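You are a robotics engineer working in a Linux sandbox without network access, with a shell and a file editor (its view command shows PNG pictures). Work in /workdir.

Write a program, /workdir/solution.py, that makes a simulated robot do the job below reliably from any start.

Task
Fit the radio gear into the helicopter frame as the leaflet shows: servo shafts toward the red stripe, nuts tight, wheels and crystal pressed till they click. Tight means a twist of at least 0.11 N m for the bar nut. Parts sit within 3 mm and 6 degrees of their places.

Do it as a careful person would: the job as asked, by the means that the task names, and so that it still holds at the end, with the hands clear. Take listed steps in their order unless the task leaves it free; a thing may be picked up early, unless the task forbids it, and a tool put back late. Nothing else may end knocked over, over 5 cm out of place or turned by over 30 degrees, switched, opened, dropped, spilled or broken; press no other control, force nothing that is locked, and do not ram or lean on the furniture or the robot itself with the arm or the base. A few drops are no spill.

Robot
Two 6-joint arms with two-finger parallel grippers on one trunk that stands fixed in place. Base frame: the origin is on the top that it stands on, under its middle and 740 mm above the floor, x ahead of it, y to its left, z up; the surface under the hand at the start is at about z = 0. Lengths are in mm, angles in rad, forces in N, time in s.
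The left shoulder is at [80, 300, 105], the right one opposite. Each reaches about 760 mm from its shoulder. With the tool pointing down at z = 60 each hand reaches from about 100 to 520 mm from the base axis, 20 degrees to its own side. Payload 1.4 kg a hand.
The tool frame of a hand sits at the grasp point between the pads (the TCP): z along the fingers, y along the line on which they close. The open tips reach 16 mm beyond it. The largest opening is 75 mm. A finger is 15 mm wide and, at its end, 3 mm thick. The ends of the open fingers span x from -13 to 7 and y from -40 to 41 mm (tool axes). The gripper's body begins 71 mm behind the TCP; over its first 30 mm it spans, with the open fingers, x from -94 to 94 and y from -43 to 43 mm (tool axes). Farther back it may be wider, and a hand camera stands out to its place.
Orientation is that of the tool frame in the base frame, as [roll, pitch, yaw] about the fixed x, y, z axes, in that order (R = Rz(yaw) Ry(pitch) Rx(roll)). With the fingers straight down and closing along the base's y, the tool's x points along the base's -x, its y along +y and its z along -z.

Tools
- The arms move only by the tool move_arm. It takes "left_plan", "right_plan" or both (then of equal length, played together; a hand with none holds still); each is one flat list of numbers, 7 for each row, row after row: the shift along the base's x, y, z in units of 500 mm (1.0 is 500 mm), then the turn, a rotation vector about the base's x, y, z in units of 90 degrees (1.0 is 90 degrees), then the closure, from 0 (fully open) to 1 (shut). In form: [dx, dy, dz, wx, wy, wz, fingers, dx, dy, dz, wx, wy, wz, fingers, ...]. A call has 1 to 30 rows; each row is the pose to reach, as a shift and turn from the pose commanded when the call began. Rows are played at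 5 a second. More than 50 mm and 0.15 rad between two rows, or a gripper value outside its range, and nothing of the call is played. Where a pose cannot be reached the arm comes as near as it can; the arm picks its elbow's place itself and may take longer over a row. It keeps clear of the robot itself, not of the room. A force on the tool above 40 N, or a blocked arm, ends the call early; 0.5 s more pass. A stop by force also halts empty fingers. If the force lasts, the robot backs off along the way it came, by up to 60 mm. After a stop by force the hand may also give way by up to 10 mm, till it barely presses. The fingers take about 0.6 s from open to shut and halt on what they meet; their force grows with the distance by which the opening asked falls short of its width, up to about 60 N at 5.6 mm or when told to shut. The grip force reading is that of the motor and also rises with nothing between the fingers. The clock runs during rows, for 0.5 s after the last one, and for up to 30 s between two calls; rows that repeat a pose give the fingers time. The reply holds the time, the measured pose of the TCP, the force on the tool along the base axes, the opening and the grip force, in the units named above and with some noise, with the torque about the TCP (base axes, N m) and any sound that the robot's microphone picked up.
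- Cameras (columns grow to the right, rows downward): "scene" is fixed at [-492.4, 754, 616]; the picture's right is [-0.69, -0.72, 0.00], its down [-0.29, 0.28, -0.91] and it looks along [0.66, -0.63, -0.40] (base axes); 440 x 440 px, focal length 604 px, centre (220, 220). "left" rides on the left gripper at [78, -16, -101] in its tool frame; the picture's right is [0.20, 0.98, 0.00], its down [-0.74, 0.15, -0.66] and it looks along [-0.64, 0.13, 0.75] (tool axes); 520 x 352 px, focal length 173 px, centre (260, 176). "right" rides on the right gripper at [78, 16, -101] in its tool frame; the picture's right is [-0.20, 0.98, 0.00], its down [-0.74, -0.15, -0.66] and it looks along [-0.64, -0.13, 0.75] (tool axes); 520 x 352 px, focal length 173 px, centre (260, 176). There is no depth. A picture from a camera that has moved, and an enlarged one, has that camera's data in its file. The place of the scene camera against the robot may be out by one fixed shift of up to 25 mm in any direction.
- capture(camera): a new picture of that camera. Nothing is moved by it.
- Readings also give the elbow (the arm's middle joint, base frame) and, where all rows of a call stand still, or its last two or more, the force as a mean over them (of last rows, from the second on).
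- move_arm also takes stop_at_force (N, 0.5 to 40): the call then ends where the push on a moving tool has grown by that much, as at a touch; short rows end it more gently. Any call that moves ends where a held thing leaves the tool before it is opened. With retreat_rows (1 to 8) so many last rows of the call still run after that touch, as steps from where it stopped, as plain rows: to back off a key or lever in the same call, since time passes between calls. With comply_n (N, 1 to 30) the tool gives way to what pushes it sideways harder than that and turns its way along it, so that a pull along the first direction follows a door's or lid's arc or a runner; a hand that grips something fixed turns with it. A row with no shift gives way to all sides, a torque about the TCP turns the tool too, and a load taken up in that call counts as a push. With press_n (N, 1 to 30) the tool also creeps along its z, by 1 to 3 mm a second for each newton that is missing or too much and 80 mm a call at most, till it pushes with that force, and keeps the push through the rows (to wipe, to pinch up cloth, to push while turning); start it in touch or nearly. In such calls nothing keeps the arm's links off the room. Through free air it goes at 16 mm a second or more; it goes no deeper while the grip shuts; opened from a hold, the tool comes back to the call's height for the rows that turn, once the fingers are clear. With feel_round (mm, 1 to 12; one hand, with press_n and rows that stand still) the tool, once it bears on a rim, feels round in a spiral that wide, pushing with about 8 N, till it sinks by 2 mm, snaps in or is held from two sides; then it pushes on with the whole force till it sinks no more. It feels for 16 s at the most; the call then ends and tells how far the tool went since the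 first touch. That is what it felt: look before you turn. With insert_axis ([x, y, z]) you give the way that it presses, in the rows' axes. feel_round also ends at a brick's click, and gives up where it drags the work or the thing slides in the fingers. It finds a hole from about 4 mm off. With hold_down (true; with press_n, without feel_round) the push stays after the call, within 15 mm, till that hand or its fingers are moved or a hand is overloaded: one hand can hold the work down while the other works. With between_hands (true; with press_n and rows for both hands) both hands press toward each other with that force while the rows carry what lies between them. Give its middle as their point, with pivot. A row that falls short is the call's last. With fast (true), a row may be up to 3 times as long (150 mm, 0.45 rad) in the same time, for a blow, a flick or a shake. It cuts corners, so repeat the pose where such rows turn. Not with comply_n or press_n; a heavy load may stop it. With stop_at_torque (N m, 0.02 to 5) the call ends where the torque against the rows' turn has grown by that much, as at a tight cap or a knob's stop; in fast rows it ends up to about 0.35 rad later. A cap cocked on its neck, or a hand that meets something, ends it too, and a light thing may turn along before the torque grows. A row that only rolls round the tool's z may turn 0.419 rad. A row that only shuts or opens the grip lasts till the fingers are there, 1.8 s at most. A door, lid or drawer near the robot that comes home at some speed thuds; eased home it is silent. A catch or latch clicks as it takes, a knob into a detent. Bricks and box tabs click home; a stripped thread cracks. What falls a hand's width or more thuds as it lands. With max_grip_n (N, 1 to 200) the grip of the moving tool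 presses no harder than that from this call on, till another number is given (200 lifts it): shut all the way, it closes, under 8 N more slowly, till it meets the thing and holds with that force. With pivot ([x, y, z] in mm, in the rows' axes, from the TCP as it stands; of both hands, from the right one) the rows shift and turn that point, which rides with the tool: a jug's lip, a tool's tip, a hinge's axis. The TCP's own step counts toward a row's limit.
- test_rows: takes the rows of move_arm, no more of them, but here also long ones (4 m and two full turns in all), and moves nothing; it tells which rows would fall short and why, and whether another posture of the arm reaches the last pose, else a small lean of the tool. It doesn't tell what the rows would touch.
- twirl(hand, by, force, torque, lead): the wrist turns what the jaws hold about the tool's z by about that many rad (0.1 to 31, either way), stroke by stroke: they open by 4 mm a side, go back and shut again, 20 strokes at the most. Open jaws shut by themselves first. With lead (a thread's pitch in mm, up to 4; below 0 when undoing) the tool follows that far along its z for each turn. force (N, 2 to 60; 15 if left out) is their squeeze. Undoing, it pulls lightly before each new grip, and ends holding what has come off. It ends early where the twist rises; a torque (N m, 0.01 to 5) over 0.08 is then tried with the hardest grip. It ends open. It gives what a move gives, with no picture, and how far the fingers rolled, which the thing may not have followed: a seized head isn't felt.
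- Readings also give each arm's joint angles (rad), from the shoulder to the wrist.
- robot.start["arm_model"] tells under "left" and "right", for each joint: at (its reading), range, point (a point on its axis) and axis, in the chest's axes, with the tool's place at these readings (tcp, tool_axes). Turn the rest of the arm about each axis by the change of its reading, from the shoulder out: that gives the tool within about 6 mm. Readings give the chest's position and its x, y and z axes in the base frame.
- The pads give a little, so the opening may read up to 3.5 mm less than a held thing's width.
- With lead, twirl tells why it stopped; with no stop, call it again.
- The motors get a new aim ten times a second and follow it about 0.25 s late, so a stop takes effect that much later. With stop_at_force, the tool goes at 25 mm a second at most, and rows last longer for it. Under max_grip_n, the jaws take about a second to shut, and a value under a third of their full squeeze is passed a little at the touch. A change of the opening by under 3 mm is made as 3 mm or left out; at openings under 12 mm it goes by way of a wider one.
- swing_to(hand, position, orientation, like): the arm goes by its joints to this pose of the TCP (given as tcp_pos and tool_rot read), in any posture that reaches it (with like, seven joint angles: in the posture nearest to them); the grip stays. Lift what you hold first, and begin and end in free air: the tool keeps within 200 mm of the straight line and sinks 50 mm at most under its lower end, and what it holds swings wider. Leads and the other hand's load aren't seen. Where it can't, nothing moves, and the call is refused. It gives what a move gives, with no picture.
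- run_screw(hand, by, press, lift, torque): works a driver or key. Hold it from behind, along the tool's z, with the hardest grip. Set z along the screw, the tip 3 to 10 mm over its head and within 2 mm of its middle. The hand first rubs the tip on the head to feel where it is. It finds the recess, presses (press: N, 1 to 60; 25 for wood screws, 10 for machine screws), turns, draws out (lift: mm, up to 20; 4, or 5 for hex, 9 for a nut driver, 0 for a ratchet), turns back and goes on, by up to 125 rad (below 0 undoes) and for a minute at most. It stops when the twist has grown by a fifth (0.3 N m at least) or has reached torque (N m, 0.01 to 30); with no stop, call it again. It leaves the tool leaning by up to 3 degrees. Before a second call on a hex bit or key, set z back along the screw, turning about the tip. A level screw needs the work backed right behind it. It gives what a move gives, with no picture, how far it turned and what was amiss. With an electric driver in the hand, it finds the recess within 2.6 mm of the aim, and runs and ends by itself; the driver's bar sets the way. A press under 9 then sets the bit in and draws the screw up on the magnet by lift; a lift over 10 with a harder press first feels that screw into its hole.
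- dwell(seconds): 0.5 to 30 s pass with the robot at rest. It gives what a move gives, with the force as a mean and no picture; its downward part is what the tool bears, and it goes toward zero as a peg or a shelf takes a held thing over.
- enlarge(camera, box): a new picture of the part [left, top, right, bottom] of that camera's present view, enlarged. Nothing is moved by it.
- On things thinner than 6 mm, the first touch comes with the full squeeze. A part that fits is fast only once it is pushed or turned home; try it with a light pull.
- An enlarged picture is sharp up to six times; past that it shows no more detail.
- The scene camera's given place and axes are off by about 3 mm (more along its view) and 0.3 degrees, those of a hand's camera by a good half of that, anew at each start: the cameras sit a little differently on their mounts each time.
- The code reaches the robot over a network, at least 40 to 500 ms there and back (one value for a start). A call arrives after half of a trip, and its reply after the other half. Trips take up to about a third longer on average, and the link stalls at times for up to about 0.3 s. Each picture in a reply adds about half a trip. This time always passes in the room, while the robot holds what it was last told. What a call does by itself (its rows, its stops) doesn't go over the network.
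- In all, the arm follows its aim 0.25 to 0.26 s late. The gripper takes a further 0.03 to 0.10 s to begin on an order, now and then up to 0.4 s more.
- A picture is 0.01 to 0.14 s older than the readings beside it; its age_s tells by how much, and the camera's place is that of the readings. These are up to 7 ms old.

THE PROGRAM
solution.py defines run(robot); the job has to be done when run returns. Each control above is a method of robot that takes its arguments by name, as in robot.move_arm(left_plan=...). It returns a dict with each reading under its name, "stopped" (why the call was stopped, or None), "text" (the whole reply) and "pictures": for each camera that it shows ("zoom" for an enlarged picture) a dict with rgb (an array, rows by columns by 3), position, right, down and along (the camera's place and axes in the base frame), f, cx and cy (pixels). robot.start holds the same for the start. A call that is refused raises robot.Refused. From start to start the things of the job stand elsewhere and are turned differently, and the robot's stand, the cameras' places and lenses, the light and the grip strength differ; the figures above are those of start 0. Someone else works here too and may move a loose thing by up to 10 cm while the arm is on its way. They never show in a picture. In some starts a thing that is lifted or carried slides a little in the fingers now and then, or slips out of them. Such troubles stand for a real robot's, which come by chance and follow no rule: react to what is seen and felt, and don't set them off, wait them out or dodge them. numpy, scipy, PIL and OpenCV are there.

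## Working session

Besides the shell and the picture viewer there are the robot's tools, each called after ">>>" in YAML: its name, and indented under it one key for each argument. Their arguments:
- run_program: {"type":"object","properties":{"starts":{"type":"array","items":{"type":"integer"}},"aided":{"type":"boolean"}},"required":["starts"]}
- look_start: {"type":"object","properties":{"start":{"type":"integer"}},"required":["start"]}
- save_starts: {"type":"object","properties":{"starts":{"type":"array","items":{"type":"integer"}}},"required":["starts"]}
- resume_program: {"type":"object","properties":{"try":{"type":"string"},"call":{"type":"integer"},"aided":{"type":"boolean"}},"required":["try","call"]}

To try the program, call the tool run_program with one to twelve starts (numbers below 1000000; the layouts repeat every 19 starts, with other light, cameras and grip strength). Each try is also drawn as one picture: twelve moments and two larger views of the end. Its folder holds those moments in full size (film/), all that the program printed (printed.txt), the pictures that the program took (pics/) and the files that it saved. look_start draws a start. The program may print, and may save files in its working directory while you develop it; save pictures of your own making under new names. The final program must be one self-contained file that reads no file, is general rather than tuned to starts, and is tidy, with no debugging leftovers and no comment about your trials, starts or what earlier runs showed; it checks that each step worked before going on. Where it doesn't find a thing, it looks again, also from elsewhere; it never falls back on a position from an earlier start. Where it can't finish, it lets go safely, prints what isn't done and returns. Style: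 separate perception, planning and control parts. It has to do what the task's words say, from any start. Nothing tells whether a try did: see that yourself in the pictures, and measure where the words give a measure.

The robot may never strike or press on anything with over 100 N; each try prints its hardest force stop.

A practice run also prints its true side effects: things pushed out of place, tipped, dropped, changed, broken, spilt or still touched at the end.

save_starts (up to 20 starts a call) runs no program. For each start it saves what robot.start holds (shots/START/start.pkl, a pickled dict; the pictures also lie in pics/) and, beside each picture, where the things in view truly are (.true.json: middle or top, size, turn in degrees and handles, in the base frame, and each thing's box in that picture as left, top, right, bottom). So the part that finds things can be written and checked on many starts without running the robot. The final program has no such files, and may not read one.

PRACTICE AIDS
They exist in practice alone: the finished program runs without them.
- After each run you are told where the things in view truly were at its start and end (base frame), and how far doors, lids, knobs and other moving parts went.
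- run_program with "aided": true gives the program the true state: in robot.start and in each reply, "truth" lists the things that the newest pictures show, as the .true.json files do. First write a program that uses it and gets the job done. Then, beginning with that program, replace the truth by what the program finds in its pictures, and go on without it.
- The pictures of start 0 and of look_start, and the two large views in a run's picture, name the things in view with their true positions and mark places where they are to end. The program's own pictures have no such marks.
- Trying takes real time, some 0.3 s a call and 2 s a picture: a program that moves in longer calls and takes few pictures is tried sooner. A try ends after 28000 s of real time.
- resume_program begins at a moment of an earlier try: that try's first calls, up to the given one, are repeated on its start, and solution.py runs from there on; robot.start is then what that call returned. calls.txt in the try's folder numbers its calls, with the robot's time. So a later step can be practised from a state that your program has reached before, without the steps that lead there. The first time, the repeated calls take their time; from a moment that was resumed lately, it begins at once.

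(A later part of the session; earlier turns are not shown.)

View /workdir/pics/a.png

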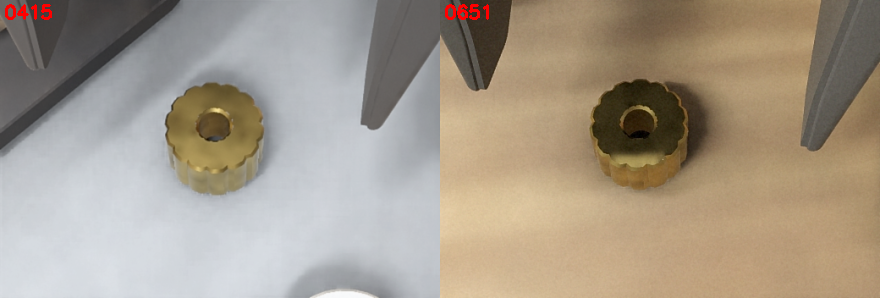

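```bash
cd /workdir; ./lg 032:200 408 430 | cut -c1-220; ./lg 032:201 645 660 | cut -c1-220
```

```text
409 gauge [ 0.01 -0.9 -1.77 -0.06 0.02 0.15] 0.86 214
409 track bar 1 (26.7 -59.7 55.1 y-179.9 t1.7) 0.92 213 moved 3.21
409 * inspect
411 gauge [ 0.7 -1.76 -0.84 -0.21 -0.25 -0. ] 0.9 232
411 track bar 1 (-28.5 -59.7 54.5 y179.5 t2.9) 0.87 250 moved 4.54
411 plan nut ('left', False, (4.89), [0.0, 0.0, 6.0], 17.7, '(-235 -171 22 h16 l-0)', '(-179 -180 34 h-0 l-0)', '(-169.4 -180.0 20.9 y0.0 t90.0)')
411 plan nut ('left', True, (0.09), [0.0, 0.0, 6.0], 17.7, '(-90 -128 29 h-56 l-5)', '(27 -61 87 h-120 l-5)', '(27.5 -60.0 70.3 y-120.0 t0.0)')
415 locate nut 1 (-89.9 -126.6 17.8 y-56.1 t0.0) sup 0.80 agr 0.73 sh 1.00 m 1.45 True
417 glide l [ -1 32 84 -114 3 4] err [ -2.5 -7.9 -19.4 36.6 6.2 -3. ] [-2.8 -0.5 8. ]
419 glide l [ -1 7 17 -36 -7 2] err [ 0.4 -14.6 -11.3 28.3 4.8 -2.9] [-2.3 0.6 8. ]
421 glide l [ -2 15 11 -28 -5 2] err [ -3.7 -22.5 -2.4 13.4 -4.1 -3.8] [-1. -0.1 8.1]
421 SETBACK the hand did not get there ['supply', 'deliver', 'pick', 'reach']
421 * recover
425 plan nut ('left', False, (4.89), [0.0, 0.0, 6.0], 17.7, '(-235 -171 22 h16 l-0)', '(-179 -180 34 h-0 l-0)', '(-169.4 -180.0 20.9 y0.0 t90.0)')
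425 plan nut ('left', True, (0.09), [0.0, 0.0, 6.0], 17.7, '(-91 -127 29 h-131 l-5)', '(27 -61 87 h-120 l-5)', '(27.5 -60.0 70.3 y-120.0 t0.0)')
428 locate nut 1 (-90.0 -127.0 17.9 y-131.3 t0.0) sup 0.79 agr 0.72 sh 1.00 m 1.42 True
430 glide l [ -4 45 72 -110 4 2] err [-1.6 -0.3 -0.4 3.2 1.6 -4. ] [-1. -0.1 0.1]
646 * inspect
648 gauge [-0.64 -0.33 0.81 -0.1 0.22 0.03] 0.95 178
648 track nut 1 (27.6 -60.0 70.2 y-0.0 t0.9) 0.89 100 moved 0.32
648 INSTALLED nut ['(27.6 -60.0 70.2 y-0.0 t0.9)']
648 plan nut ('left', True, (1.2), [0.0, 0.0, 6.0], 17.7, '(-310 -60 17 h-19 l-10)', '(-27 -58 87 h75 l-10)', '(-27.5 -60.0 70.3 y75.0 t0.0)')
651 locate nut 1 (-309.8 -56.0 5.8 y-18.8 t0.0) sup 0.76 agr 0.81 sh 1.00 m 1.39 True
653 glide l [ 12 50 77 -122 0 16] err [ -0.3 -10.6 -10.7 25. 10.3 -0.2] [-2.1 0.3 6.1]
655 glide l [ 1 12 8 -26 -10 0] err [ 1.8 -16.3 -6.1 21.7 6.4 1.2] [-1.1 1. 6.2]
657 glide l [ 0 17 7 -25 -5 -1] err [ -0.3 -17.2 -5.5 21.6 3.7 -0.9] [-1.3 1.1 6.2]
657 SETBACK the hand did not get there ['supply', 'deliver', 'pick', 'reach']
657 * recover
```

```bash
cd /workdir; ls runs | tail -14; ls runs/*032_start200* | head -20; sed -n 412,422p runs/*032_start200/calls.txt | cut -c1-250; cat dev/wrap.py | cut -c1-200; cat lg
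```

```text
031_start190
031_start194
032_start198
032_start199
032_start200
032_start201
032_start202
032_start203
032_start204
032_start205
032_start206
032_start207
032_start208
032_start211
calls.txt
d
film
film.png
log.txt
pics
printed.txt
solution.py
412 825.8 s move_arm
413 830.0 s move_arm
414 831.0 s swing_to
415 831.2 s enlarge
416 832.5 s move_arm
417 836.5 s move_arm
418 837.4 s swing_to
419 841.1 s move_arm
420 842.0 s swing_to
421 845.8 s move_arm
422 846.7 s swing_to

# ---------------- dev harness ----------------
import pickle,time,traceback,io
np.set_printoptions(precision=2,suppress=True,linewidth=200)
_NAMED={n:v for n,v in list(globals().items()) if isinstance(v,Shape)};_NAMED.update({'K'+n:k for n,k in KINDS.items()});_NAMED.update({'L%d'%i:k for i,k in enumerate(LIMBS)})
_NAMED.update({'S%d'%i:k for i,k in enumerate(SEATS)})
_IDS={id(v):n for n,v in _NAMED.items()};_PIC={}
class Rob:
    def __init__(s,r): s._r=r;s.n=0;s.t=0;s.start=r.start;s.Refused=r.Refused
    def __getattr__(s,name):
        def call(**k):
            s.n+=1;r=getattr(s._r,name)(**k);s.t=r.get('time_s',s.t)
            for c,p in r.get('pictures',{}).items():
                p['rgb']=np.ascontiguousarray(p['rgb'],np.uint8);os.makedirs('d',exist_ok=True);f=_PIC[p['rgb'][::40,::40].tobytes()]=os.getcwd()+'/d/%04d.png'%s.n;cv2.imwrite(f,p['rgb'][...,::-1],[cv
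            extra=[l for l in r.get('text','').split('\n') if l and not l.startswith(('stops so far','time_s','left_','right_','chest','left joints','right joints'))] if 'time_s' in r else []
            if extra: log('  >',name,' | '.join(extra)[:400])
            return r
        return call
class Pk(pickle.Pickler):
    def persistent_id(s,o):
        if isinstance(o,Rob): return ('rob',)
        if isinstance(o,(Shape,Kind,Seat)) and id(o) in _IDS: return ('n',_IDS[id(o)])
        if isinstance(o,np.ndarray) and o.dtype==np.uint8 and o.ndim==3 and o[::40,::40].tobytes() in _PIC: return ('pic',_PIC[o[::40,::40].tobytes()])
class Up(pickle.Unpickler):
    def persistent_load(s,p): return ROB if p[0]=='rob' else _NAMED[p[1]] if p[0]=='n' else np.ascontiguousarray(cv2.imread(p[1])[...,::-1])
    def find_class(s,m,n): return globals()[n] if n in globals() and not m.startswith(('numpy','scipy','builtins')) else super().find_class(m,n)
def _mk(n): return object.__new__(globals().get(n,Grasp))
import sys,types
_m=types.ModuleType('devmod');_m._mk=_mk;_mk.__module__='devmod';sys.modules['devmod']=_m
def _red(s,o):
    if type(o).__name__ in globals() and globals()[type(o).__name__] is type(o) and hasattr(o,'__dict__') and not isinstance(o,(Rotation,Exception)):
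        return _mk,(type(o).__name__,),{k:v for k,v in vars(o).items() if k not in ('pyramid','binned')}
    return NotImplemented
Pk.reducer_override=_red
ROB=None;_LOG=None
def dump(name,o):
    if ROB is None: return
    os.makedirs('d',exist_ok=True);Pk(open('d/%04d_%s.pkl'%(ROB.n,name),'wb')).dump(o)
def undump(path): return Up(open(path,'rb')).load()
def log(*a):
    if _LOG: print('[%d %.0fs c%.0f]'%(ROB.n,ROB.t,time.process_time()),*[round(float(x),2) if isinstance(x,(float,np.floating)) else x for x in a],file=_LOG,flush=True)
def spy(cls,name,after):
    f=getattr(cls,name) if cls else globals()[name]
    def g(*a,**k):
        r=f(*a,**k);after(r,*a,**k);return r
    setattr(cls,name,g) if cls else globals().__setitem__(name,g)
def pp(T,shape=None): return '(%.1f %.1f %.1f y%.1f t%.1f)'%(*(carry(T,shape.middle) if shape else T[:3,3]),np.arctan2(T[1,0],T[0,0])/DEG,angle_between(T[:3,2],Z)/DEG)
def mm(s): return s*[1,1,1,57.3,57.3,57.3]
def _loc(r,F,kind,near,*a,**k):
    log('locate',kind.name,len(F.views),r and (pp(r.pose,kind.shape)+' sup %.2f agr %.2f sh %.2f m %.2f %s'%(r.support,r.agreement,r.shown,r.merit,r.sure)));dump('loc_'+kind.name,(F.views,F.bodies,kin
spy(Finder,'locate',_loc)
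spy(None,'find_frame',lambda r,v,*a:(log('find_frame',pp(r.pose),r.support,r.count),dump('ff',(v,r))))
spy(Calibration,'add_frame',lambda r,c,q,l,cam,f:log('add_frame',c.hand,pp(f.pose),f.support,f.count,'res',mm(c.mismatch()[1][-1])))
def harness(main):
    def run(robot):
        global ROB,_LOG
        ROB=Rob(robot);_LOG=open('log.txt','w')
        try: main(ROB)
        except Exception: log(traceback.format_exc());print(traceback.format_exc()[-300:])
        log('end')
    return run
_glide=Arm.glide
def _g(s,target,*a,**k):
    q=s.joints;_glide(s,target,*a,**k);e=s.joints-target
    log('   glide',s.hand[0],np.rint((target-q)*1e3).astype(int),'err',(e*1e3).round(1),(s.tool-s.calibration.tool(target))[:3,3].round(1));GL.append((s.hand,q,target,e))
GL=[];Arm.glide=_g
def tp(T): return '(%.0f %.0f %.0f h%.0f l%.0f)'%(*T[:3,3],np.arctan2(-T[0,1],T[1,1])/DEG,np.arcsin(-T[2,0])/DEG)
spy(TransferPlanner,'plan',lambda r,P,*a:log('plan',P.kind.name,r and (r.hand,r.final,round(r.cost,2),r.grasp.contact.tolist(),r.grasp.width,tp(r.start@r.grasp.tool),tp(r.end@r.grasp.tool),pp(r.end)))
_fp=fit_part
def _cg(f):
    def g(S,arm,*a,**k):
        g0=arm.grip;f(S,arm,*a,**k);log('grip',arm.held.kind.name,'w %.1f'%arm.opening,mm(step_between(g0@pose(arm.held.shape.middle),arm.held.kind.nearest(arm.grip,g0)@pose(arm.held.shape.middle))).r
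    return g
Handler.check_grip=_cg(Handler.check_grip)
def _tr(r,part,views,others,prior,tool=None):
    log('    track',part.kind.name,len(views),pp(r.pose),r.support,r.count,'moved',part.kind.difference(r.pose,part.pose));dump('sight_'+part.kind.name,(views,others,part.kind,(part.pose,prior,tool),r
spy(None,'track',_tr)
def _fe(r,shape,*a,pivot=None,**k):
    if shape is FRAME and pivot is not None: log('    gauge',mm(step_between(pose(pivot),r.pose@pose(pivot))),r.support,r.count)
spy(None,'fit_edges',_fe)
def _sb(s,*a): Exception.__init__(s,*a);log('SETBACK',*a,[f.name for f in traceback.extract_stack()[-5:-1]])
Setback.__init__=_sb
def before(cls,name,pre):
    f=getattr(cls,name)
    def g(*a,**k):
        pre(*a,**k);return f(*a,**k)
    setattr(cls,name,g)
before(Arm,'creep',lambda a,s,p:log('   creep',s))
spy(Arm,'stroke',lambda r,a,d:state(a,'  stroke %.1f'%d))
spy(Arm,'twist',lambda r,a,p:log('    twist',r))
spy(Arm,'press',lambda r,a,p:log('pressed',a.clicked))
spy(Handler,'align',lambda r,*a:log('aligned',r))
spy(Fitter,'install',lambda r,S,seat:(log('INSTALLED',seat.kind.name,[pp(p.pose) for p in S.scene.parts if p.seat is seat]),dump('state',S)))
spy(Fitter,'begin',lambda r,S:(log('BEGUN missing',[k.name for k in S.scene.missing()]),dump('state',S)))
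spy(None,'stances',lambda r,*a:log('stance',r[0],len(r[1]),len(r[1]) and tp(r[1][0])))
for _n in 'study recover unload seek review push_home screw_down set_down lose release inspect'.split(): before(Fitter,_n,lambda S,*a,_n=_n,**k:log('*',_n))
def resume(path):
    S=undump(path);ROB.n=int(os.path.basename(path)[:4])
    r=ROB.dwell(seconds=0.5)
    for arm in S.arms.values():
        arm.clicked=False;arm.note(r)
        for k in ('trim','local_error'): vars(arm).setdefault(k,np.zeros(6))
    return S
def state(arm,tag=''): log(tag,tp(arm.tool),'F',arm.reading('wrist_force'),'M',arm.reading('moment'),'w',arm.opening,arm.reading('finger_force'),'lag',np.rint(1e3*(arm.aim-arm.read)))
#!/bin/bash
# lg RUN [from] [to]
d=${1:-$(ls -d /workdir/runs/* | tail -1)}; [ -d "$d" ] || d=$(ls -d /workdir/runs/${1/:/_start}* | head -1)
sed 's/ | stops so far.*//; /> [a-z_]* stops so far/d' $d/log.txt | awk -F'[[ ]' -v a=${2:-0} -v b=${3:-99999} '!/^\[/ || ($2>=a && $2<=b)' | cut -c1-220 | tr -s ' ' | sed 's/ [0-9]*s c[0-9]*\]//; s/^\[//; s/np.float64//g'
```

```bash
cd /workdir; cat src/f_find.py
```

```text
# ======================================================================================
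# Perception: finding things
# ======================================================================================

RANDOM = np.random.default_rng(1)
BENCH_PITCH = 2.5
BENCH = np.stack([*np.mgrid[-490:135:BENCH_PITCH, -410:350:BENCH_PITCH], np.zeros((250, 304))], -1)


class Evidence:
    """What a view shows beyond the bodies that are known to be in it."""
    COARSE = 4

    def __init__(self, view, bodies):
        self.view, self.bodies = view, [*bodies, *view.blockers]
        pixels = np.mgrid[1.5:view.size[0]:self.COARSE, 1.5:view.size[1]:self.COARSE].T
        hits = cast(self.bodies, view.eye, view.eye + view.rays(pixels.reshape(-1, 2)))
        self.depth, material, self.which = (hit.reshape(pixels.shape[:2]) for hit in hits)
        self.suits = colour_table()[:, view.binned]
        self.known = np.zeros(view.binned.shape, np.float32)
        for index in np.unique(material[material >= 0]):
            np.maximum(self.known, self.suits[index] * self.spread(material == index), out=self.known)
        self.hidden = self.spread(self.which >= len(bodies))

    def spread(self, mask):
        grown = cv2.dilate(mask.astype(np.uint8), np.ones((3, 3), np.uint8))
        return cv2.resize(grown, self.view.size, interpolation=cv2.INTER_NEAREST)

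    def spots(self, kind, ground):
        """Places, with strengths, where a patch of a part's colours and size is unexplained."""
        new = self.suits[[MATERIAL[name] for name in kind.colours]].max(0) - self.known - self.hidden
        points = BENCH + (ground.under(BENCH) + np.ptp(kind.shape.corners, 0).min() * 0.7)[..., None] * Z
        heat = cv2.remap(np.maximum(new, 0), self.view.project(points)[0].astype(np.float32), None, cv2.INTER_LINEAR)
        width = kind.patch / BENCH_PITCH
        heat = cv2.GaussianBlur(heat, (0, 0), 0.25 * width) - cv2.GaussianBlur(heat, (0, 0), 0.9 * width)
        peaks = (heat > 0.26) & (heat == cv2.dilate(heat, np.ones((2 * round(0.7 * width) + 1,) * 2)))
        return list(zip(heat[peaks], points[peaks]))

    def explains(self, points):
        """Whether the view sees past each point onto something that is known."""
        clear = cv2.erode(cv2.blur(self.known, (5, 5)), np.ones((3, 3))) * (1 - self.hidden)
        pixels, depth = self.view.project(points)
        pixels = pixels.astype(np.float32)
        return (cv2.remap(clear, pixels, None, cv2.INTER_NEAREST) > 0.45) & (
            depth < cv2.remap(self.depth, pixels / self.COARSE, None, cv2.INTER_NEAREST))

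    def lookup(self, points, materials):
        """How well each point's colour suits its material and the backdrop, and if it shows."""
        pixels, depth = self.view.project(points)
        u, v = (np.clip(pixels[..., k] + 0.5, 0, self.view.size[k] - 1).astype(np.intp) for k in (0, 1))
        shows = (np.abs(u - pixels[..., 0]) + np.abs(v - pixels[..., 1]) <= 1) & (
            depth < self.depth[v // self.COARSE, u // self.COARSE] + 5)
        return self.suits[materials, v, u], self.known[v, u], shows

    def gain(self, shape, poses):
        """The area (mm^2) that the shape would explain at each pose, less that it would spoil."""
        points, normals, materials = shape.skin
        sight = unit(carry(inverse(poses), self.view.eye) - shape.middle)
        suits, known, shows = self.lookup(carry(poses, points), materials)
        return (np.maximum(sight @ normals.T, 0) * (suits - 0.8 * known - 0.2) * shows).sum(-1)

    def agreement(self, body):
        """How well the colours agree with a body (0 to 1), the share of it that shows, and its gain."""
        view = self.view
        pixels = view.project(carry(body.pose, body.shape.corners))[0]
        (left, top), (right, bottom) = pixels.min(0), pixels.max(0)
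        rays = view.rays(np.mgrid[left:right:64j, top:bottom:64j].reshape(2, -1).T)
        depth, material, _ = cast([body], view.eye, view.eye + rays)
        on = material >= 0
        suits, known, shows = self.lookup(view.eye + rays[on] * depth[on, None], material[on])
        area = (right - left) * (bottom - top) * (depth[on] / view.f / 63) ** 2
        gain = (suits - 0.8 * known - 0.2) * shows @ area
        trust = shows * body.shape.trust[material[on]]
        return suits @ trust / (trust.sum() + 1e-9), shows.sum() / (len(shows) + 1e-9), gain

    def lacks(self, part):
        """Whether the part's place is well in view and the part is not there."""
        if not in_plain_view(self.view.camera, part.middle[None])[0]:
            return False
        agreement, shown, _ = self.agreement(part)
        return shown > 0.7 and agreement < 0.25


def climb(poses, score, vary, rounds=7):
    """Improve many guesses side by side, dropping the worse half each round."""
    values, budget = score(poses), len(poses)
    for step in range(rounds):
        keep = np.argsort(-values)[:max(len(poses) // 2, 8)]
        poses, values = poses[keep], values[keep]
        trials = vary(np.repeat(poses, budget // len(poses), 0), 0.72 ** step)
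        results = score(trials).reshape(len(poses), -1)
        best = trials.reshape(len(poses), -1, 4, 4)[np.arange(len(poses)), results.argmax(1)]
        better = results.max(1) > values
        poses[better], values[better] = best[better], results.max(1)[better]
    order = np.argsort(-values)
    return poses[order], values[order]


def jiggled(poses, pivot, shift, twist, axes=np.eye(3)):
    """Poses moved at random along some axes, turning about a point of theirs."""
    steps = RANDOM.normal(size=(len(poses), 2, 3)) * [shift, twist] * RANDOM.uniform(0.3, 1.3, (len(poses), 1, 1))
    return nudged(poses @ pose(pivot), (steps @ axes[:3, :3].T).reshape(-1, 6)) @ pose(-pivot)


def upright(up):
    """A rotation that makes a direction point up."""
    return turn(np.pi * X) if up[2] < -0.999 else swing(up, Z)


def on_holes(guess, views, prior):
    """The pose near a wheel's guessed one at which its ring of holes lies on dark spots."""
    spread = np.linalg.cholesky(np.linalg.inv(prior + stiffness(2, 0.06)))
    ring = np.vstack([WHEEL_DOTS, WHEEL_DOTS @ turn(15 * DEG * Z), WHEEL_DOTS * [0.75, 0.75, 1]])

    def vary(poses, scale):
        steps = RANDOM.normal(0, 0.3 * scale, (len(poses), 7))
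        return nudged(poses, steps[:, :6] @ spread.T) @ pose(rotation=turn(0.15 * steps[:, 6:] * Z))

    def score(poses):
        value = -0.02 * norm(poses[:, :3, 3] - guess[:3, 3])
        for view in views:
            light = np.log(view.sample(view.project(carry(poses, ring))[0], 1).sum(-1) + 0.01)
            hole, between, within = np.split(light, 3, 1)
            value += np.clip(np.minimum(between, within) - hole - 0.05, 0, 0.6).mean(1)
        return value

    return climb(vary(np.tile(guess, (2000, 1, 1)), 5), score, vary, 6)[0][0]


def fine_detail(picture):
    detail = cv2.GaussianBlur(picture, (0, 0), 2) - cv2.GaussianBlur(picture, (0, 0), 5)
    return detail - detail[::-1, ::-1]


@lru_cache
def lettering_pattern(shape):
    """How a top's lettering differs from itself turned half round, at four pixels to the millimetre."""
    (lines, shade), top = LETTERING[shape], np.zeros((81, 113), np.float32)
    for text, x, height, width in lines:
        drawn = cv2.putText(np.zeros((100, 400), np.uint8), text, (10, 70), cv2.FONT_HERSHEY_SIMPLEX, 2, 255, 6)
        left, high, across, down = cv2.boundingRect(drawn)
        line = cv2.resize(drawn[high:high + down, left:left + across], (round(4 * width), round(4 * height)))
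        row, column = round(40.5 - 4 * x - 2 * height), round(56.5 - 2 * width)
        top[row:row + len(line), column:column + line.shape[1]] = line
    return shade * fine_detail(top)


def right_way_round(shape, frame, views):
    """A part's pose, turned half round if its lettering reads that way."""
    if shape not in LETTERING:
        return frame
    top = carry(frame, np.dstack([*np.mgrid[10:-10:81j, 14:-14:113j], np.full((81, 113), shape.high[2])]))
    pattern, likeness = lettering_pattern(shape), [0]
    telling = np.abs(pattern) > 0.1 * pattern.max()
    for view in views:
        if unit(view.eye - top[40, 56]) @ frame[:3, 2] > 0.25:
            seen = fine_detail(np.log(view.sample(view.project(top)[0]).sum(-1) + 0.01))
            likeness.append(unit(seen[telling]) @ unit(pattern[telling]))
    return frame @ pose(rotation=turn(np.pi * Z)) if max(likeness, key=abs) < -0.25 else frame


def fit_part(shape, guess, views, others, prior, slack, pivot=None, start=None):
    """Fit a part's edges, held near a guess by a prior; a wheel is also tried on its ring of holes."""
    fit = fit_edges(shape, guess if start is None else start, views, others, prior, slack, guess, pivot)
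    if shape is not WHEEL:
        return fit
    holes, turned_like = on_holes(fit.pose, views, prior), KINDS["wheel"].nearest
    return max((fit_edges(shape, start, views, others, prior, 0.7, turned_like(guess, holes))
                for start in (turned_like(fit.pose, holes), holes)), key=lambda fit: fit.support)


def track(part, views, others, prior, tool=None):
    """Fit a part near where it is believed to be; if that fits badly, seek it farther off.

    A part in a tool's fingers can only slide and turn between the pads.
    """
    shape = part.shape
    pivot = shape.middle if tool is None else carry(inverse(part.pose) @ tool, PAD)
    fits = [fit_part(shape, part.pose, views, others, prior, 1.5, pivot)]
    if tool is None:
        shift, twist, axes = np.full(3, 5.0), np.full(3, 0.2), np.eye(3)
    else:
        shift, twist, axes = np.array([5, 0.3, 5]), np.array([0.01, 0.25, 0.01]), tool

    def merit(fit):
        step = step_between(part.kind.nearest(fit.pose, part.pose), part.pose)
        surprise = min(0.02 * norm(step[:3]) + 0.5 * norm(step[3:]), 0.12)
        return (fit.support - 0.3) * min(fit.count / max(fits[0].count, 1), 1.3) ** 0.5 - surprise

    def vary(poses, scale):
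        return jiggled(poses, pivot, shift * scale, twist * scale, axes)

    if fits[0].support < 0.85:
        fits += [fit_part(shape, part.pose, views, others, prior, 1, pivot, shifted(part.pose, 2.5 * axes[:3, :3] @ way))
                 for way in (X, -X, Z, -Z)]
    if max(fits, key=merit).support < 0.76:
        evidence = [Evidence(view, others) for view in views]
        guesses, _ = climb(vary(np.tile(part.pose, (200, 1, 1)), 1),
                           lambda poses: sum(seen.gain(shape, poses) for seen in evidence), vary)
        fits += [fit_part(shape, guess, views, others, stiffness(shift / 2, twist / 2, axes), 2, pivot)
                 for guess in guesses[:6:2]]
    best = max(fits, key=merit)
    return replace(best, pose=right_way_round(shape, best.pose, views))


@dataclass
class Sighting:
    """A part's pose as the views give it, and how well its edges and colours agree."""
    pose: np.ndarray
    support: float
    agreement: float
    shown: float
    merit: float
    information: np.ndarray

    @property
    def likely(self):
        return self.shown > 0.4 and min(self.support, self.agreement) > 0.4 and self.support + self.agreement > 1

    @property
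    def sure(self):
        return self.shown > 0.5 and min(self.support, self.agreement) > 0.5 and self.support + self.agreement > 1.25


class Finder:
    """Finds the pose of a loose part in a few views, with the other bodies known."""

    def __init__(self, views, bodies, relief):
        self.views, self.bodies, self.relief = views, bodies, relief
        self.evidence = [Evidence(view, bodies) for view in views]

    def gain(self, shape, poses):
        return sum(evidence.gain(shape, poses) for evidence in self.evidence) / len(self.evidence)

    def guesses(self, kind, near, rest):
        """Likely poses near a point, with their gains: with a direction up or, for None, leaning anyhow."""
        shape, leaning = kind.shape, rest is None
        if leaning:
            turns = Rotation.random(800, RANDOM).as_matrix()
        else:
            turns = turn(np.linspace(0, 2 * np.pi, 120)[:, None] * Z) @ upright(rest)
        shift = min(0.2 * shape.radius, 6) * (X + Y)
        twist = min(0.4, 12 / shape.radius) * (Z + leaning * (X + Y))

        def score(poses):
            return self.gain(shape, poses) / shape.area - 0.03 * self.relief.wobble(shape, poses)

        def vary(poses, scale):
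            slid = poses @ pose(RANDOM.normal(0, 0.1 * scale, (len(poses), 3)) * (shape.high - shape.low))
            return self.relief.settle(shape, jiggled(slid, shape.middle, shift * scale, twist * scale))

        along = RANDOM.normal(0, 0.15, (len(turns), 3)) * (shape.high - shape.low)
        distinct = []
        for guess, value in zip(*climb(vary(pose(near, turns) @ pose(along - shape.middle), 0.4), score, vary)):
            if all(kind.difference(guess, known) > 0.4 * shape.radius for known, _ in distinct):
                distinct.append((guess, value))
        return distinct[:4 if leaning else 2]

    def glimpse(self, kind, near):
        """Roughly where a part's middle would be near a point; None if it would explain little."""
        guess, gain = max((self.guesses(kind, near, rest)[0] for rest in kind.rests[:2]), key=lambda g: g[1])
        return carry(guess, kind.shape.middle) if gain > 0.04 else None

    def fit(self, kind, guess, leaning, slack=2.0, known=0):
        """Fit a guess to each view on its own, since the views disagree a little, and merge the fits."""
        shape, middle = kind.shape, pose(kind.shape.middle)
        prior = stiffness([5, 5, 1.5], 0.15) + known if leaning else stiffness([5, 5, 0.3], [0.003, 0.003, 0.15])
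        weight, pull, marks = prior.copy(), np.zeros(6), []
        for view, evidence in zip(self.views, self.evidence):
            fit = fit_part(shape, guess, [view], self.bodies, prior, slack)
            agreement, shown, gain = evidence.agreement(Body(shape, fit.pose))
            edges = (fit.support - 0.45) * fit.count * shape.spacing / (6 * shape.radius)
            marks.append((shown + 1e-6, fit.support, agreement, edges + gain / shape.area))
            certainty = loosened(fit.information, 0.5, 0.01)
            weight += certainty
            pull += certainty @ step_between(guess @ middle, kind.nearest(fit.pose, guess) @ middle)
        merged = nudged(guess @ middle, np.linalg.solve(weight, pull)) @ inverse(middle)
        shown, support, agreement, merit = np.transpose(marks)
        likely = 0.1 * merged[2, 2] - 0.15 * leaning - 0.03 * self.relief.wobble(shape, merged)
        return Sighting(merged, np.average(support, weights=shown), np.average(agreement, weights=shown),
                        shown.max(), merit.mean() + likely, weight)

    def relocate(self, part):
        """The best sighting of a known part, which is favoured where it is believed to be."""
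        known = 0 if part.information is None else loosened(part.information, 2, 0.02)
        kind, leaning = part.kind, not part.kind.lies_flat(part.pose, 0.9999)
        expected = [self.fit(kind, part.pose, leaning, 3, known)]
        expected += [self.fit(kind, flip, leaning) for flip in self.flips(kind, expected[0].pose, leaning)]
        return self.locate(kind, part.middle, [replace(s, merit=s.merit + 0.15 * s.sure) for s in expected])

    def locate(self, kind, near, expected=()):
        """The best sighting of a part near a point, or None."""
        shape = kind.shape
        around = near + RANDOM.uniform(-1, 1, (80, 3)) * (shape.radius + 3)
        uneven = np.ptp(self.relief.under(around)) > 2
        found = list(expected)
        for leaning in (False, True):
            if leaning and any(s.sure and (s.support > 0.9 or not uneven) for s in found):
                break
            guesses = [g for rest in ([None] if leaning else kind.rests) for g in self.guesses(kind, near, rest)]
            enough = max(max(value for _, value in guesses) - 0.25, 0.05)
            fits = [self.fit(kind, guess, leaning) for guess, value in guesses if value > enough]
            if fits:
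                best = max(fits, key=lambda s: s.merit)
                fits += [self.fit(kind, flipped, leaning) for flipped in self.flips(kind, best.pose, leaning)]
            found += fits
        best = max(found, key=lambda s: s.merit, default=None)
        return best and replace(best, pose=right_way_round(shape, best.pose, self.views))

    def flips(self, kind, frame, leaning):
        """Poses with much the same outline, which only details tell apart."""
        middle, flips = pose(kind.shape.middle), [frame]
        quarters = [np.pi / 2 * Z] if kind.shape is GYRO else []
        for vector in [np.pi * X, np.pi * Y, np.pi * Z] + quarters:
            flip = frame @ middle @ pose(rotation=turn(vector)) @ inverse(middle)
            if (leaning or kind.lies_flat(flip)) and all(kind.difference(flip, known) > 1 for known in flips):
                flips.append(flip)
        return flips[1:]


def mat_colour_in(rgb):
    """The colour of the mat: the bluest of the bright, nearly grey areas."""
    features = colour_features(cv2.GaussianBlur(rgb, (0, 0), 2)[::3, ::3]).reshape(-1, 3)
    bright = features[features[:, 0] > np.percentile(features[:, 0], 90) - 0.5]
    grey = bright[norm(bright[:, 1:]) <= max(0.18, np.percentile(norm(bright[:, 1:]), 5))]
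    warmth = grey[:, 1:].sum(1)
    return np.median(grey[warmth <= np.percentile(warmth, 8) + 0.015], 0)


def fit_frame(views, start, fitted, slack, prior):
    """Fit the helicopter frame's edges, from a guess of where it appears to be."""
    others = [Body(GROUND, shifted(start, -8 * Z))] + [Body(part.shape, start @ part.pose) for part in fitted]
    return fit_edges(FRAME, start, views, others, prior, slack)


def find_frame(views, guesses, shift, twist, fitted=()):
    """The best fit of the frame, with these parts in it, that is reached from some guesses of its pose."""
    evidence = [Evidence(view, []) for view in views]
    for seen in evidence:
        seen.known = np.maximum(seen.suits[MATERIAL["mat"]], seen.suits[MATERIAL["wood"]] / 2)
        seen.suits[MATERIAL["red"]] *= 4
    poses, _ = climb(guesses, lambda poses: sum(seen.gain(FRAME, poses) for seen in evidence),
                     lambda poses, scale: jiggled(poses, FRAME.middle, shift * scale, twist * scale), 9)
    best = None
    for guess in [*poses[:4], *jiggled(poses, FRAME.middle, [4] * 3, [0.02] * 3)]:
        fit = fit_frame(views, guess, fitted, 5, stiffness(8, 0.04))
        if best is None or fit.support > best.support:
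            best = fit_frame(views, fit.pose, fitted, 2, stiffness(8, 0.04))
        if best.support > 0.8:
            break
    return best
```

```bash
cd /workdir; cat src/c_zparts.py src/h_zgrasp.py
```

```text
@dataclass(eq=False)
class Kind:
    """A kind of part: its shape, its telling patch of colour, and which of its directions can point up."""
    name: str
    shape: Shape
    count: int
    colours: tuple
    patch: float
    rests: list
    symmetry: int = 1
    clicks: bool = False

    @property
    def twins(self):
        """The turns of the part that make no difference."""
        return pose(rotation=turn(np.arange(self.symmetry)[:, None] * 2 * np.pi / self.symmetry * Z))

    def nearest(self, frame, like):
        """Of the poses that are as good as this one, the one that is turned most like another."""
        if self.symmetry > 2:
            return pose(frame[:3, 3], swing(like[:3, 2], frame[:3, 2] + 1e-6 * like[:3, 0]) @ like[:3, :3])
        poses = frame @ self.twins
        return poses[norm(step_between(poses, like)[:, 3:]).argmin()]

    def lies_flat(self, frame, cosine=0.999):
        """Whether a pose is one in which the part rests on level ground."""
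        return ((frame @ self.twins)[:, 2, :3] @ np.transpose(self.rests)).max() > cosine

    def levelled(self, frame):
        """The pose into which the part falls from this one, tipping about its lowest point."""
        ups = np.swapaxes((frame @ self.twins)[:, :3, :3] @ np.transpose(self.rests), 1, 2).reshape(-1, 3)
        lowest = min(carry(frame, self.shape.corners), key=lambda corner: corner[2])
        return pose(lowest, swing(ups[ups[:, 2].argmax()], Z)) @ pose(-lowest) @ frame

    def difference(self, a, b):
        """How far (mm) the part's surface moves between two poses."""
        middle = pose(self.shape.middle)
        step = step_between(self.nearest(a, b) @ middle, b @ middle)
        return norm(step[:3]) + norm(step[3:]) * self.shape.radius


BOX_RESTS = [Z, Y, -Y, X, -X, -Z]
KINDS = {kind.name: kind for kind in (
    Kind("bar", BAR, 2, ("blue",), 18, [Z, X], 2),
    Kind("receiver", RECEIVER, 1, ("red",), 36, BOX_RESTS),
    Kind("battery", BATTERY, 1, ("green",), 38, BOX_RESTS),
    Kind("servo", SERVO, 4, ("black",), 34, [Z, Y, -Y]),
    Kind("gyro", GYRO, 1, ("silver", "black"), 38, BOX_RESTS),
    Kind("wheel", WHEEL, 4, ("white",), 20, [Z, -Z, unit(X + 1.55 * Z), X], 24, clicks=True),
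    Kind("nut", NUT, 2, ("brass",), 18, [Z, X], 24),
    Kind("crystal", CRYSTAL, 1, ("orange",), 11, [unit(X + 0.04 * Z), Z, Y, -Z], 2, clicks=True))}


def tolerance(across, up, tilt, yaw):
    return np.array([across, across, up, tilt * DEG, tilt * DEG, yaw * DEG])


@dataclass(eq=False)
class Seat:
    """A part's place: how far it slides in, how well it must be lined up, and how far it first stands proud."""
    kind: Kind
    pose: np.ndarray
    depth: float
    allowed: np.ndarray
    proud: float = 0.0

    def holds(self, frame, proud=0.0):
        """Whether a part at this pose is in the seat, or at most so much above it."""
        step = step_between(self.kind.nearest(self.pose, frame), frame)
        return norm(step[:2]) < 2.2 and -2 < step[2] < 1.5 + proud and norm(step[3:]) < (9 if proud else 5) * DEG


# In the leaflet's order.  The crystal's place is in the receiver.
CRYSTAL_SOCKET = pose(17.4 * Z)
THREAD_PITCH = 0.8
SEATS = [
    *(Seat(KINDS["servo"], pose((x, y, 26)), 26, tolerance(0.35, 1.2, 1, 0.6)) for x, y in SLOTS),
    *(Seat(KINDS["bar"], pose((x, y, 54.5)), 23.5, tolerance(0.5, 1.2, 1, 0.5)) for x, y in STUDS),
    *(Seat(KINDS["nut"], pose((x, y, 70.3)), 7.7, tolerance(0.6, 1.2, 3, 30), 5) for x, y in STUDS),
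    *(Seat(KINDS["wheel"], pose((x + SHAFT, y, 65.5)), 4.5, tolerance(0.5, 1.2, 2, 30), 1.5) for x, y in SLOTS),
    *(Seat(KINDS[name], pose((x, y, TRAY)), RIM - TRAY, tolerance(0.4, 1.2, 1.2, 0.7))
      for name, (x, y, _, _) in POCKETS.items()),
    Seat(KINDS["crystal"], pose((*POCKETS["receiver"][:2], TRAY)) @ CRYSTAL_SOCKET, 4.6, tolerance(0.35, 1.2, 2, 2), 1.5)]


@dataclass(eq=False)
class Part(Body):
    """A part that has been seen, with the certainty of its pose and the looks taken at it from round about.

    seat is where it has been fitted, fast whether it has clicked or is tight.
    """
    kind: Kind = None
    information: np.ndarray = None
    studied: bool = False
    out_of_reach: bool = False
    seat: Seat = None
    fast: bool = False

    @property
    def middle(self):
        return carry(self.pose, self.shape.middle)

    @property
    def leaning(self):
        return not self.kind.lies_flat(self.pose, 0.997)


class Relief:
    """The height of things over the table, on a grid of one millimetre."""
    CORNER, SIZE = np.array([-560, -760]), (860, 1400)

    def __init__(self, bodies, over=None):
        self.heights = np.zeros(self.SIZE, np.float32) if over is None else over.heights.copy()
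        for body in bodies:
            for solid in body.shape.solids:
                if not solid.printed:
                    self.add(solid, body.pose)

    def add(self, solid, frame):
        corners = carry(frame, solid.corners)
        if corners[:, 2].max() <= 0:
            return
        (x0, x1), (y0, y1) = [(index.min(), index.max() + 1) for index in self.cells(corners)]
        planes = solid.planes @ inverse(frame)
        grid = np.stack(np.mgrid[x0:x1, y0:y1], -1) + self.CORNER
        slope = np.where(np.abs(planes[:, 2]) < 1e-4, 1e-4, planes[:, 2])
        level = -(grid @ planes[:, :2].T + planes[:, 3]) / slope
        top, bottom = level[..., slope > 0].min(-1), level[..., slope < 0].max(-1)
        patch = self.heights[x0:x1, y0:y1]
        np.maximum(patch, np.where(top >= bottom, top, 0), out=patch)

    def cells(self, points):
        return tuple(np.clip((points[..., k] + (0.5 - self.CORNER[k])).astype(np.intp), 0, self.SIZE[k] - 1)
                     for k in (0, 1))

    def under(self, points):
        return self.heights[self.cells(points)]

    def settle(self, shape, poses):
        """The poses, raised or lowered till the shape just touches."""
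        points = carry(poses, shape.skin[0])
        return shifted(poses, (self.under(points) - points[..., 2]).max(-1)[..., None] * Z)

    def wobble(self, shape, poses):
        """How far (mm) each pose is from resting: afloat, sunk in, or beyond its support."""
        points = carry(poses, shape.skin[0])
        gaps = points[..., 2] - self.under(points)
        lowest = gaps.min(-1)
        outward = (points - points.mean(-2, keepdims=True)) @ COMPASS.T
        support = (outward - 2 * (gaps - lowest[..., None])[..., None]).max(-2).min(-1)
        return np.maximum(np.abs(lowest) - 3, 0) + np.maximum(-support - 1, 0)


# ======================================================================================
# Planning: grasps and regrasps
# ======================================================================================

# Points of the pad (tool x, z) that may meet the part, with their costs: the middle, or a corner.
PINCHES = (((0, 11), 0.0), ((4, 13), 0.7), ((-4, 13), 0.7))
LEANS = np.arange(72) * 5 * DEG
HOVER = 32.0
REGRASP_COST = 2.5
UNKNOWN_WAY_COST = 25.0


def box_holds(shape):
    """Holds for a box: across each pair of faces, at the middle or near any edge."""
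    size, holds = shape.high - shape.low, []
    for axis in np.eye(3):
        points = [shape.middle + way * (size / 2 - 6) for way in BOX_RESTS if not way @ axis]
        holds.append((axis, size @ axis, [(point, 0.005 * size @ axis) for point in points]))
    return holds


# For each kind: closing axis, width there, and contact points with costs.
HOLDS = {
    "servo": [(Y, 20, [((0, 0, 30.5), 0), ((0, 0, 33), 0.25), ((0, 0, 22), 0.1)]),
              (X, 54.3, [((0, y, 27.2), 0.05 * abs(y)) for y in (4, -4, 7, -7)]),
              (X, 40, [((0, y, z), 0.5) for y in (7, -7) for z in (5, 16)]),
              (Z, 36, [((-10, y, 18), 0.7) for y in (7, -7)])],
    "bar": [(X, 16, [((0, 0, 8), 0), ((0, 0, 11), 0.2)]), (Y, 16, [((0, 0, 12.5), 0.5)]),
            (Z, 16, [((0, 0, 8), 0.4)])],
    "nut": [(Y, 17.7, [((0, 0, 6), 0), ((0, 0, 8), 0.2)]), (Z, 11.2, [((3, 0, 5.6), 0.6)])],
    "wheel": [(Y, 23, [((0, 0, 6), 0), ((0, 0, 7.5), 0.3), ((0, 0, 4.5), 0.5)])],
    "crystal": [(Y, 12, [((0, 0, 17), 0), ((1, 0, 16.5), 0.2), ((-1, 0, 16.5), 0.2)]), (X, 6, [((0, 0, 17), 0.1)])],
    "receiver": box_holds(RECEIVER), "gyro": box_holds(GYRO), "battery": box_holds(BATTERY)}


@dataclass(eq=False)
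class Grasp:
    """The tool's pose in a part's axes, with the point of contact and the width there."""
    tool: np.ndarray
    contact: np.ndarray
    width: float
    cost: float

    def closed_on(self, grip):
        """A part's pose in the tool's axes once the fingers have squared and centred it."""
        squared = swing(grip[:3, :3] @ self.tool[:3, 1], Y) @ grip[:3, :3]
        return pose(carry(grip, self.contact) * [1, 0, 1], squared) @ pose(-self.contact)


def fouls(points, width):
    """Whether the hand, shutting to a width, would meet one of these points (tool axes) on the way."""
    x, y, z = points.T
    swept = (z < 18) & (x < 8.5) & (x > np.interp(-z, -FINGER[:, 0], FINGER[:, 2]) - 4)
    return (swept & (np.abs(y) > width / 2 + 1)).any() or HAND_BODY.distances(points).min() < 4


@lru_cache
def grasps_of(kind):
    grasps, surface = [], np.vstack([kind.shape.skin[0], kind.shape.edges[:, :3]])
    for axis, width, contacts in HOLDS[kind.name]:
        for closing in [axis] if kind.symmetry > 1 and not axis[2] else [axis, -axis]:
            down = -X if axis[2] else -Z
            axes = turn(LEANS[:, None] * closing) @ np.c_[np.cross(closing, down), closing, down]
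            for (contact, cost), ((x, z), extra) in itertools.product(contacts, PINCHES[:1 if kind.rests is BOX_RESTS else 3]):
                grasps += [Grasp(tool, np.array(contact, float), width, cost + extra)
                           for tool in pose(contact, axes) @ pose([-x, 0, -z])
                           if not fouls(carry(inverse(tool), surface), width)]
    return np.array(grasps)


def retreat(tool):
    """The way out of a grasp: upward, but never along the line on which the fingers close."""
    closing = tool[..., :3, 1]
    return unit(Z - closing * closing[..., 2:])


def hovering(tool, by=HOVER):
    return shifted(tool, by * retreat(tool))


@dataclass
class Transfer:
    """One carry: the hand, its grasp, the part's pose before and after, and whether that is its seat."""
    hand: str
    grasp: Grasp
    start: np.ndarray
    end: np.ndarray
    final: bool
    cost: float


class TransferPlanner:
    """Finds the next carry that brings a part toward its seat, by way of a regrasp if need be."""
    SPOTS = [(x, y) for x in (-105, -140, -175, -207, -270) for y in range(-260, 261, 20)]

    def __init__(self, part, calibrations, spaces, shunned=()):
        self.part, self.kind, self.calibrations, self.spaces = part, part.kind, calibrations, spaces
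        self.relief = spaces["right"].relief
        self.shunned = shunned

    def costs(self, hand, poses, grasps, finesse, hover=HOVER):
        """The cost of each grasp (last axis) with the part at each pose."""
        tools = poses @ np.array([grasp.tool for grasp in grasps]).reshape(-1, 4, 4)
        calibration = self.calibrations[hand]
        lean = angle_between(tools[..., :3, 2], -Z)
        slant = np.abs(tools[..., 2, 1])
        grazing = np.maximum(-tools[..., 2, 0] - 0.42, 0) / 0.25
        cost = (0.1 + 0.4 * finesse) * (lean / 0.5) ** 2 + 6 * slant ** 2 + (finesse >= 1) * finesse * grazing ** 2
        cost[(lean > (62 if finesse < 1 else 47) * DEG) | (slant > 0.55)] = np.inf
        for by in (0, hover):
            fine = np.isfinite(cost)
            if fine.any():
                joints = calibration.joints(hovering(tools[fine], by))
                cost[fine] += strain(calibration, joints) + finesse * np.fmax((1.35 - joints[:, 2]) / 0.4, 0) ** 2
        widths = np.array([grasp.width for grasp in grasps])
        for width in set(widths):
            fine = np.isfinite(cost) & (widths == width)
            if fine.any():
                cost[fine] += np.concatenate([self.spaces[hand].crowding(some, width + 8)
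                                              for some in np.array_split(tools[fine], fine.sum() // 500 + 1)])
        return cost

    def plan(self, seat, hover, holder=None, grip=None):
        """The best carry, or None; holder is the hand that has the part in this grip already."""
        grasps = grasps_of(self.kind) if holder is None else np.append(grasps_of(self.kind), grip)
        own = np.array([grasp.cost for grasp in grasps])
        starts, seats = self.part.pose @ self.kind.twins, seat @ self.kind.twins
        if holder is None:
            pick = {hand: self.costs(hand, starts[:, None], grasps, 0.2) + own + self.dislike(hand, starts, grasps)
                    for hand in HANDS}
        else:
            pick = {hand: np.where((grasps == grip) & (hand == holder), 0, np.inf)[None] for hand in HANDS}
        put = {hand: self.costs(hand, seats[:, None], grasps, 1.0 + self.kind.clicks, hover) for hand in HANDS}
        ends = {hand: seats[put[hand].argmin(0)] for hand in HANDS}
        onward = {hand: put[hand].min(0) + own for hand in HANDS}

        def cheapest(costs, poses, final):
            hand = min(HANDS, key=lambda hand: (pick[hand] + costs[hand]).min())
            total = pick[hand] + costs[hand]
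            twin, k = np.unravel_index(total.argmin(), total.shape)
            return Transfer(hand, grasps[k], starts[twin], poses[hand][k], final, total.min())

        best = cheapest(onward, ends, True)
        if min(c.min() for c in pick.values()) + min(c.min() for c in onward.values()) + REGRASP_COST < best.cost:
            best = min(best, cheapest(*self.detours(grasps, own, onward), False), key=lambda transfer: transfer.cost)
        return best if np.isfinite(best.cost) else None

    def dislike(self, hand, starts, grasps):
        """A cost for grasps like those that have failed."""
        tools = starts[:, None] @ np.array([grasp.tool for grasp in grasps])
        return sum(np.where((np.abs(tools - failed) < [0.2, 0.2, 0.2, 20]).all((-1, -2)), cost, 0)
                   for failed_hand, failed, cost in self.shunned if failed_hand == hand)

    def free_spots(self):
        """A few level places, apart from one another, with much room round them."""
        radius = self.kind.shape.radius
        spots = np.c_[self.SPOTS, np.zeros(len(self.SPOTS))]
        spots[:, 2] = self.relief.under(spots)
        radii = np.arange(2, 110, 6)
        rings = radii[:, None, None] * carry(pose(rotation=turn(np.arange(40)[:, None] * np.pi / 20 * Z)), X)
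        heights = np.maximum(self.relief.heights, self.spaces["right"].clutter)
        rise = heights[self.relief.cells(spots[:, None, None] + rings)] - spots[:, 2, None, None]
        blocked = np.where(radii < min(radius + 12, 36), np.abs(rise).max(2), rise.max(2)) > 1
        room = np.where(blocked.any(1), radii[blocked.argmax(1)], radii[-1]) * (spots[:, 2] <= MAT_TOP + 1)
        away = np.min([norm(spots - carry(c.base, shoulder(hand))) for hand, c in self.calibrations.items()], 0)
        chosen = []
        for k in np.argsort(np.abs(away - 380) / 8 - np.minimum(room, radius + 50) - 2 * spots[:, 2]):
            if room[k] > min(radius, 40) + 8 and all(norm(spots[k] - spot) > 65 for spot in chosen):
                chosen.append(spots[k])
        return chosen[:8]

    def stations(self):
        """Poses in which the part can be set down: upright, as it lies, or on a side if it is upside down."""
        kind, up_now = self.kind, self.part.pose[2, :3] @ self.kind.twins[:, :3, :3]
        as_it_lies = max(kind.rests, key=lambda up: (up_now @ up).max())
        rests = [up for up in kind.rests if up[2] == 1 or up is as_it_lies or as_it_lies[2] < 0 and up[2] == 0]
        poses = np.array([pose(spot, turn(yaw * DEG * Z) @ upright(up)) @ pose(-kind.shape.middle)
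                          for spot in self.free_spots() for up in rests
                          for yaw in range(0, 180 if up[2] == 1 and kind.symmetry > 1 else 360, 30)]).reshape(-1, 4, 4)
        poses = self.relief.settle(kind.shape, poses)
        below = self.spaces["right"].roomy[self.relief.cells(carry(poses, kind.shape.skin[0]))]
        return poses[np.ptp(below, 1) < 1]

    def anywhere(self, hand, grip, opening):
        """A pose on a free spot for a part that is held anyhow, as nearly upright as it is; or None."""
        shape, grasp = self.kind.shape, Grasp(inverse(grip), None, opening, 0.0)
        level = self.kind.levelled(self.part.pose)[:3, :3]
        poses = np.array([pose(spot, turn(yaw * Z) @ level) @ pose(-shape.middle)
                          for spot in self.free_spots() for yaw in np.arange(12) * np.pi / 6]).reshape(-1, 4, 4)
        for height in (0, 4, 10) if len(poses) else ():
            raised = shifted(self.relief.settle(shape, poses), height * Z)
            cost = self.costs(hand, raised[:, None], [grasp], 0.2)[:, 0] + raised[:, 2, 3] / 2
            if np.isfinite(cost.min()):
                return raised[cost.argmin()]
        return None

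    def detours(self, grasps, own, onward):
        """For each hand and grasp: the cost of going on by way of stations, and where to let go first."""
        stations = self.stations()
        twins = self.kind.twins[::max(1, self.kind.symmetry // 2)]
        take, leave = np.full((2, len(HANDS), len(stations) + 1, len(grasps)), np.inf)
        ends = np.zeros(leave.shape + (4, 4), np.float32)
        for k, station in enumerate(stations):
            releases, tilt_cost = self.releases(station @ twins, grasps)
            for h, hand in enumerate(HANDS):
                cost = self.costs(hand, releases, grasps, 0.2)
                take[h, k] = cost[0].min(0) + own
                cost = (cost + tilt_cost).reshape(-1, len(grasps))
                leave[h, k] = cost.min(0) + REGRASP_COST + norm(station[:3, 3] - self.part.middle) / 500
                ends[h, k] = releases.reshape(-1, len(grasps), 4, 4)[cost.argmin(0), np.arange(len(grasps))]
        direct, detour = np.array([onward[hand] for hand in HANDS])[:, None], leave + np.inf
        for _ in range(4):
            remaining = (take + np.minimum(direct, detour.min(1, keepdims=True))).min((0, 2))
            detour = leave + np.minimum(remaining, UNKNOWN_WAY_COST)[:, None]
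        first = np.take_along_axis(ends, detour.argmin(1)[:, None, :, None, None], 1)[:, 0].astype(float)
        return dict(zip(HANDS, detour.min(1))), dict(zip(HANDS, first))

    def releases(self, poses, grasps):
        """For each tilt, pose and grasp: the part tipped about the closing line, so little that it falls back."""
        shape, middle = self.kind.shape, pose(self.kind.shape.middle)
        corners, weight = carry(poses, shape.corners), carry(poses, shape.skin[0].mean(0))
        floor = corners[..., 2].min()
        feet = np.where(corners[..., 2:] < floor + 1, corners - weight[:, None], 0)
        shares = np.array([0, 0.5, -0.5, 1, -1] if poses[0, 2, 2] - self.part.pose[2, 2] > 0.5 else [0])[:, None, None]
        closing = np.array([grasp.tool[:3, 1] for grasp in grasps])
        falling = np.sign(shares)[..., None] * np.cross(closing @ np.swapaxes(poses[:, :3, :3], 1, 2), Z)
        toppling = np.arctan2((falling @ np.swapaxes(feet, 1, 2)).max(-1), weight[0, 2] - floor)
        tilts = shares * np.minimum(0.6 * toppling, 0.35)
        tipped = (poses @ middle)[:, None] @ pose(rotation=turn(tilts[..., None] * closing)) @ inverse(middle)
        lowest = (tipped[..., 2, :3] @ shape.corners.T).min(-1) + tipped[..., 2, 3]
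        return shifted(tipped, (floor - lowest)[..., None] * Z), 1.5 * shares ** 2


def stances(calibrations, spaces, point, pinch, opening, least_lean=0):
    """A hand, and the longest clockwise run of its poses that keep a point of the tool on a point."""
    headings = turn(np.arange(0, -720, -6)[:, None] * DEG * Z)
    options = []
    for hand, lean in itertools.product(HANDS, range(least_lean, 41, 5)):
        tools = pose(point, headings @ turn(-lean * DEG * Y) @ DOWN) @ pose(-pinch)
        fine = spaces[hand].crowding(tools, opening) < 3
        for rise in (0, 12):
            joints = calibrations[hand].joints(shifted(tools, rise * Z))
            fine &= (strain(calibrations[hand], joints) < 0.3) & (joints[:, 2] > 0.8)
        run = max(np.split(np.arange(len(fine)), np.flatnonzero(~fine)), key=len)[1:]
        options.append((min(6 * len(run), 160) - 2 * lean - 100 * (len(run) < 8), hand, tools[run[:30]]))
    return max(options, key=lambda option: option[0])[1:]
```

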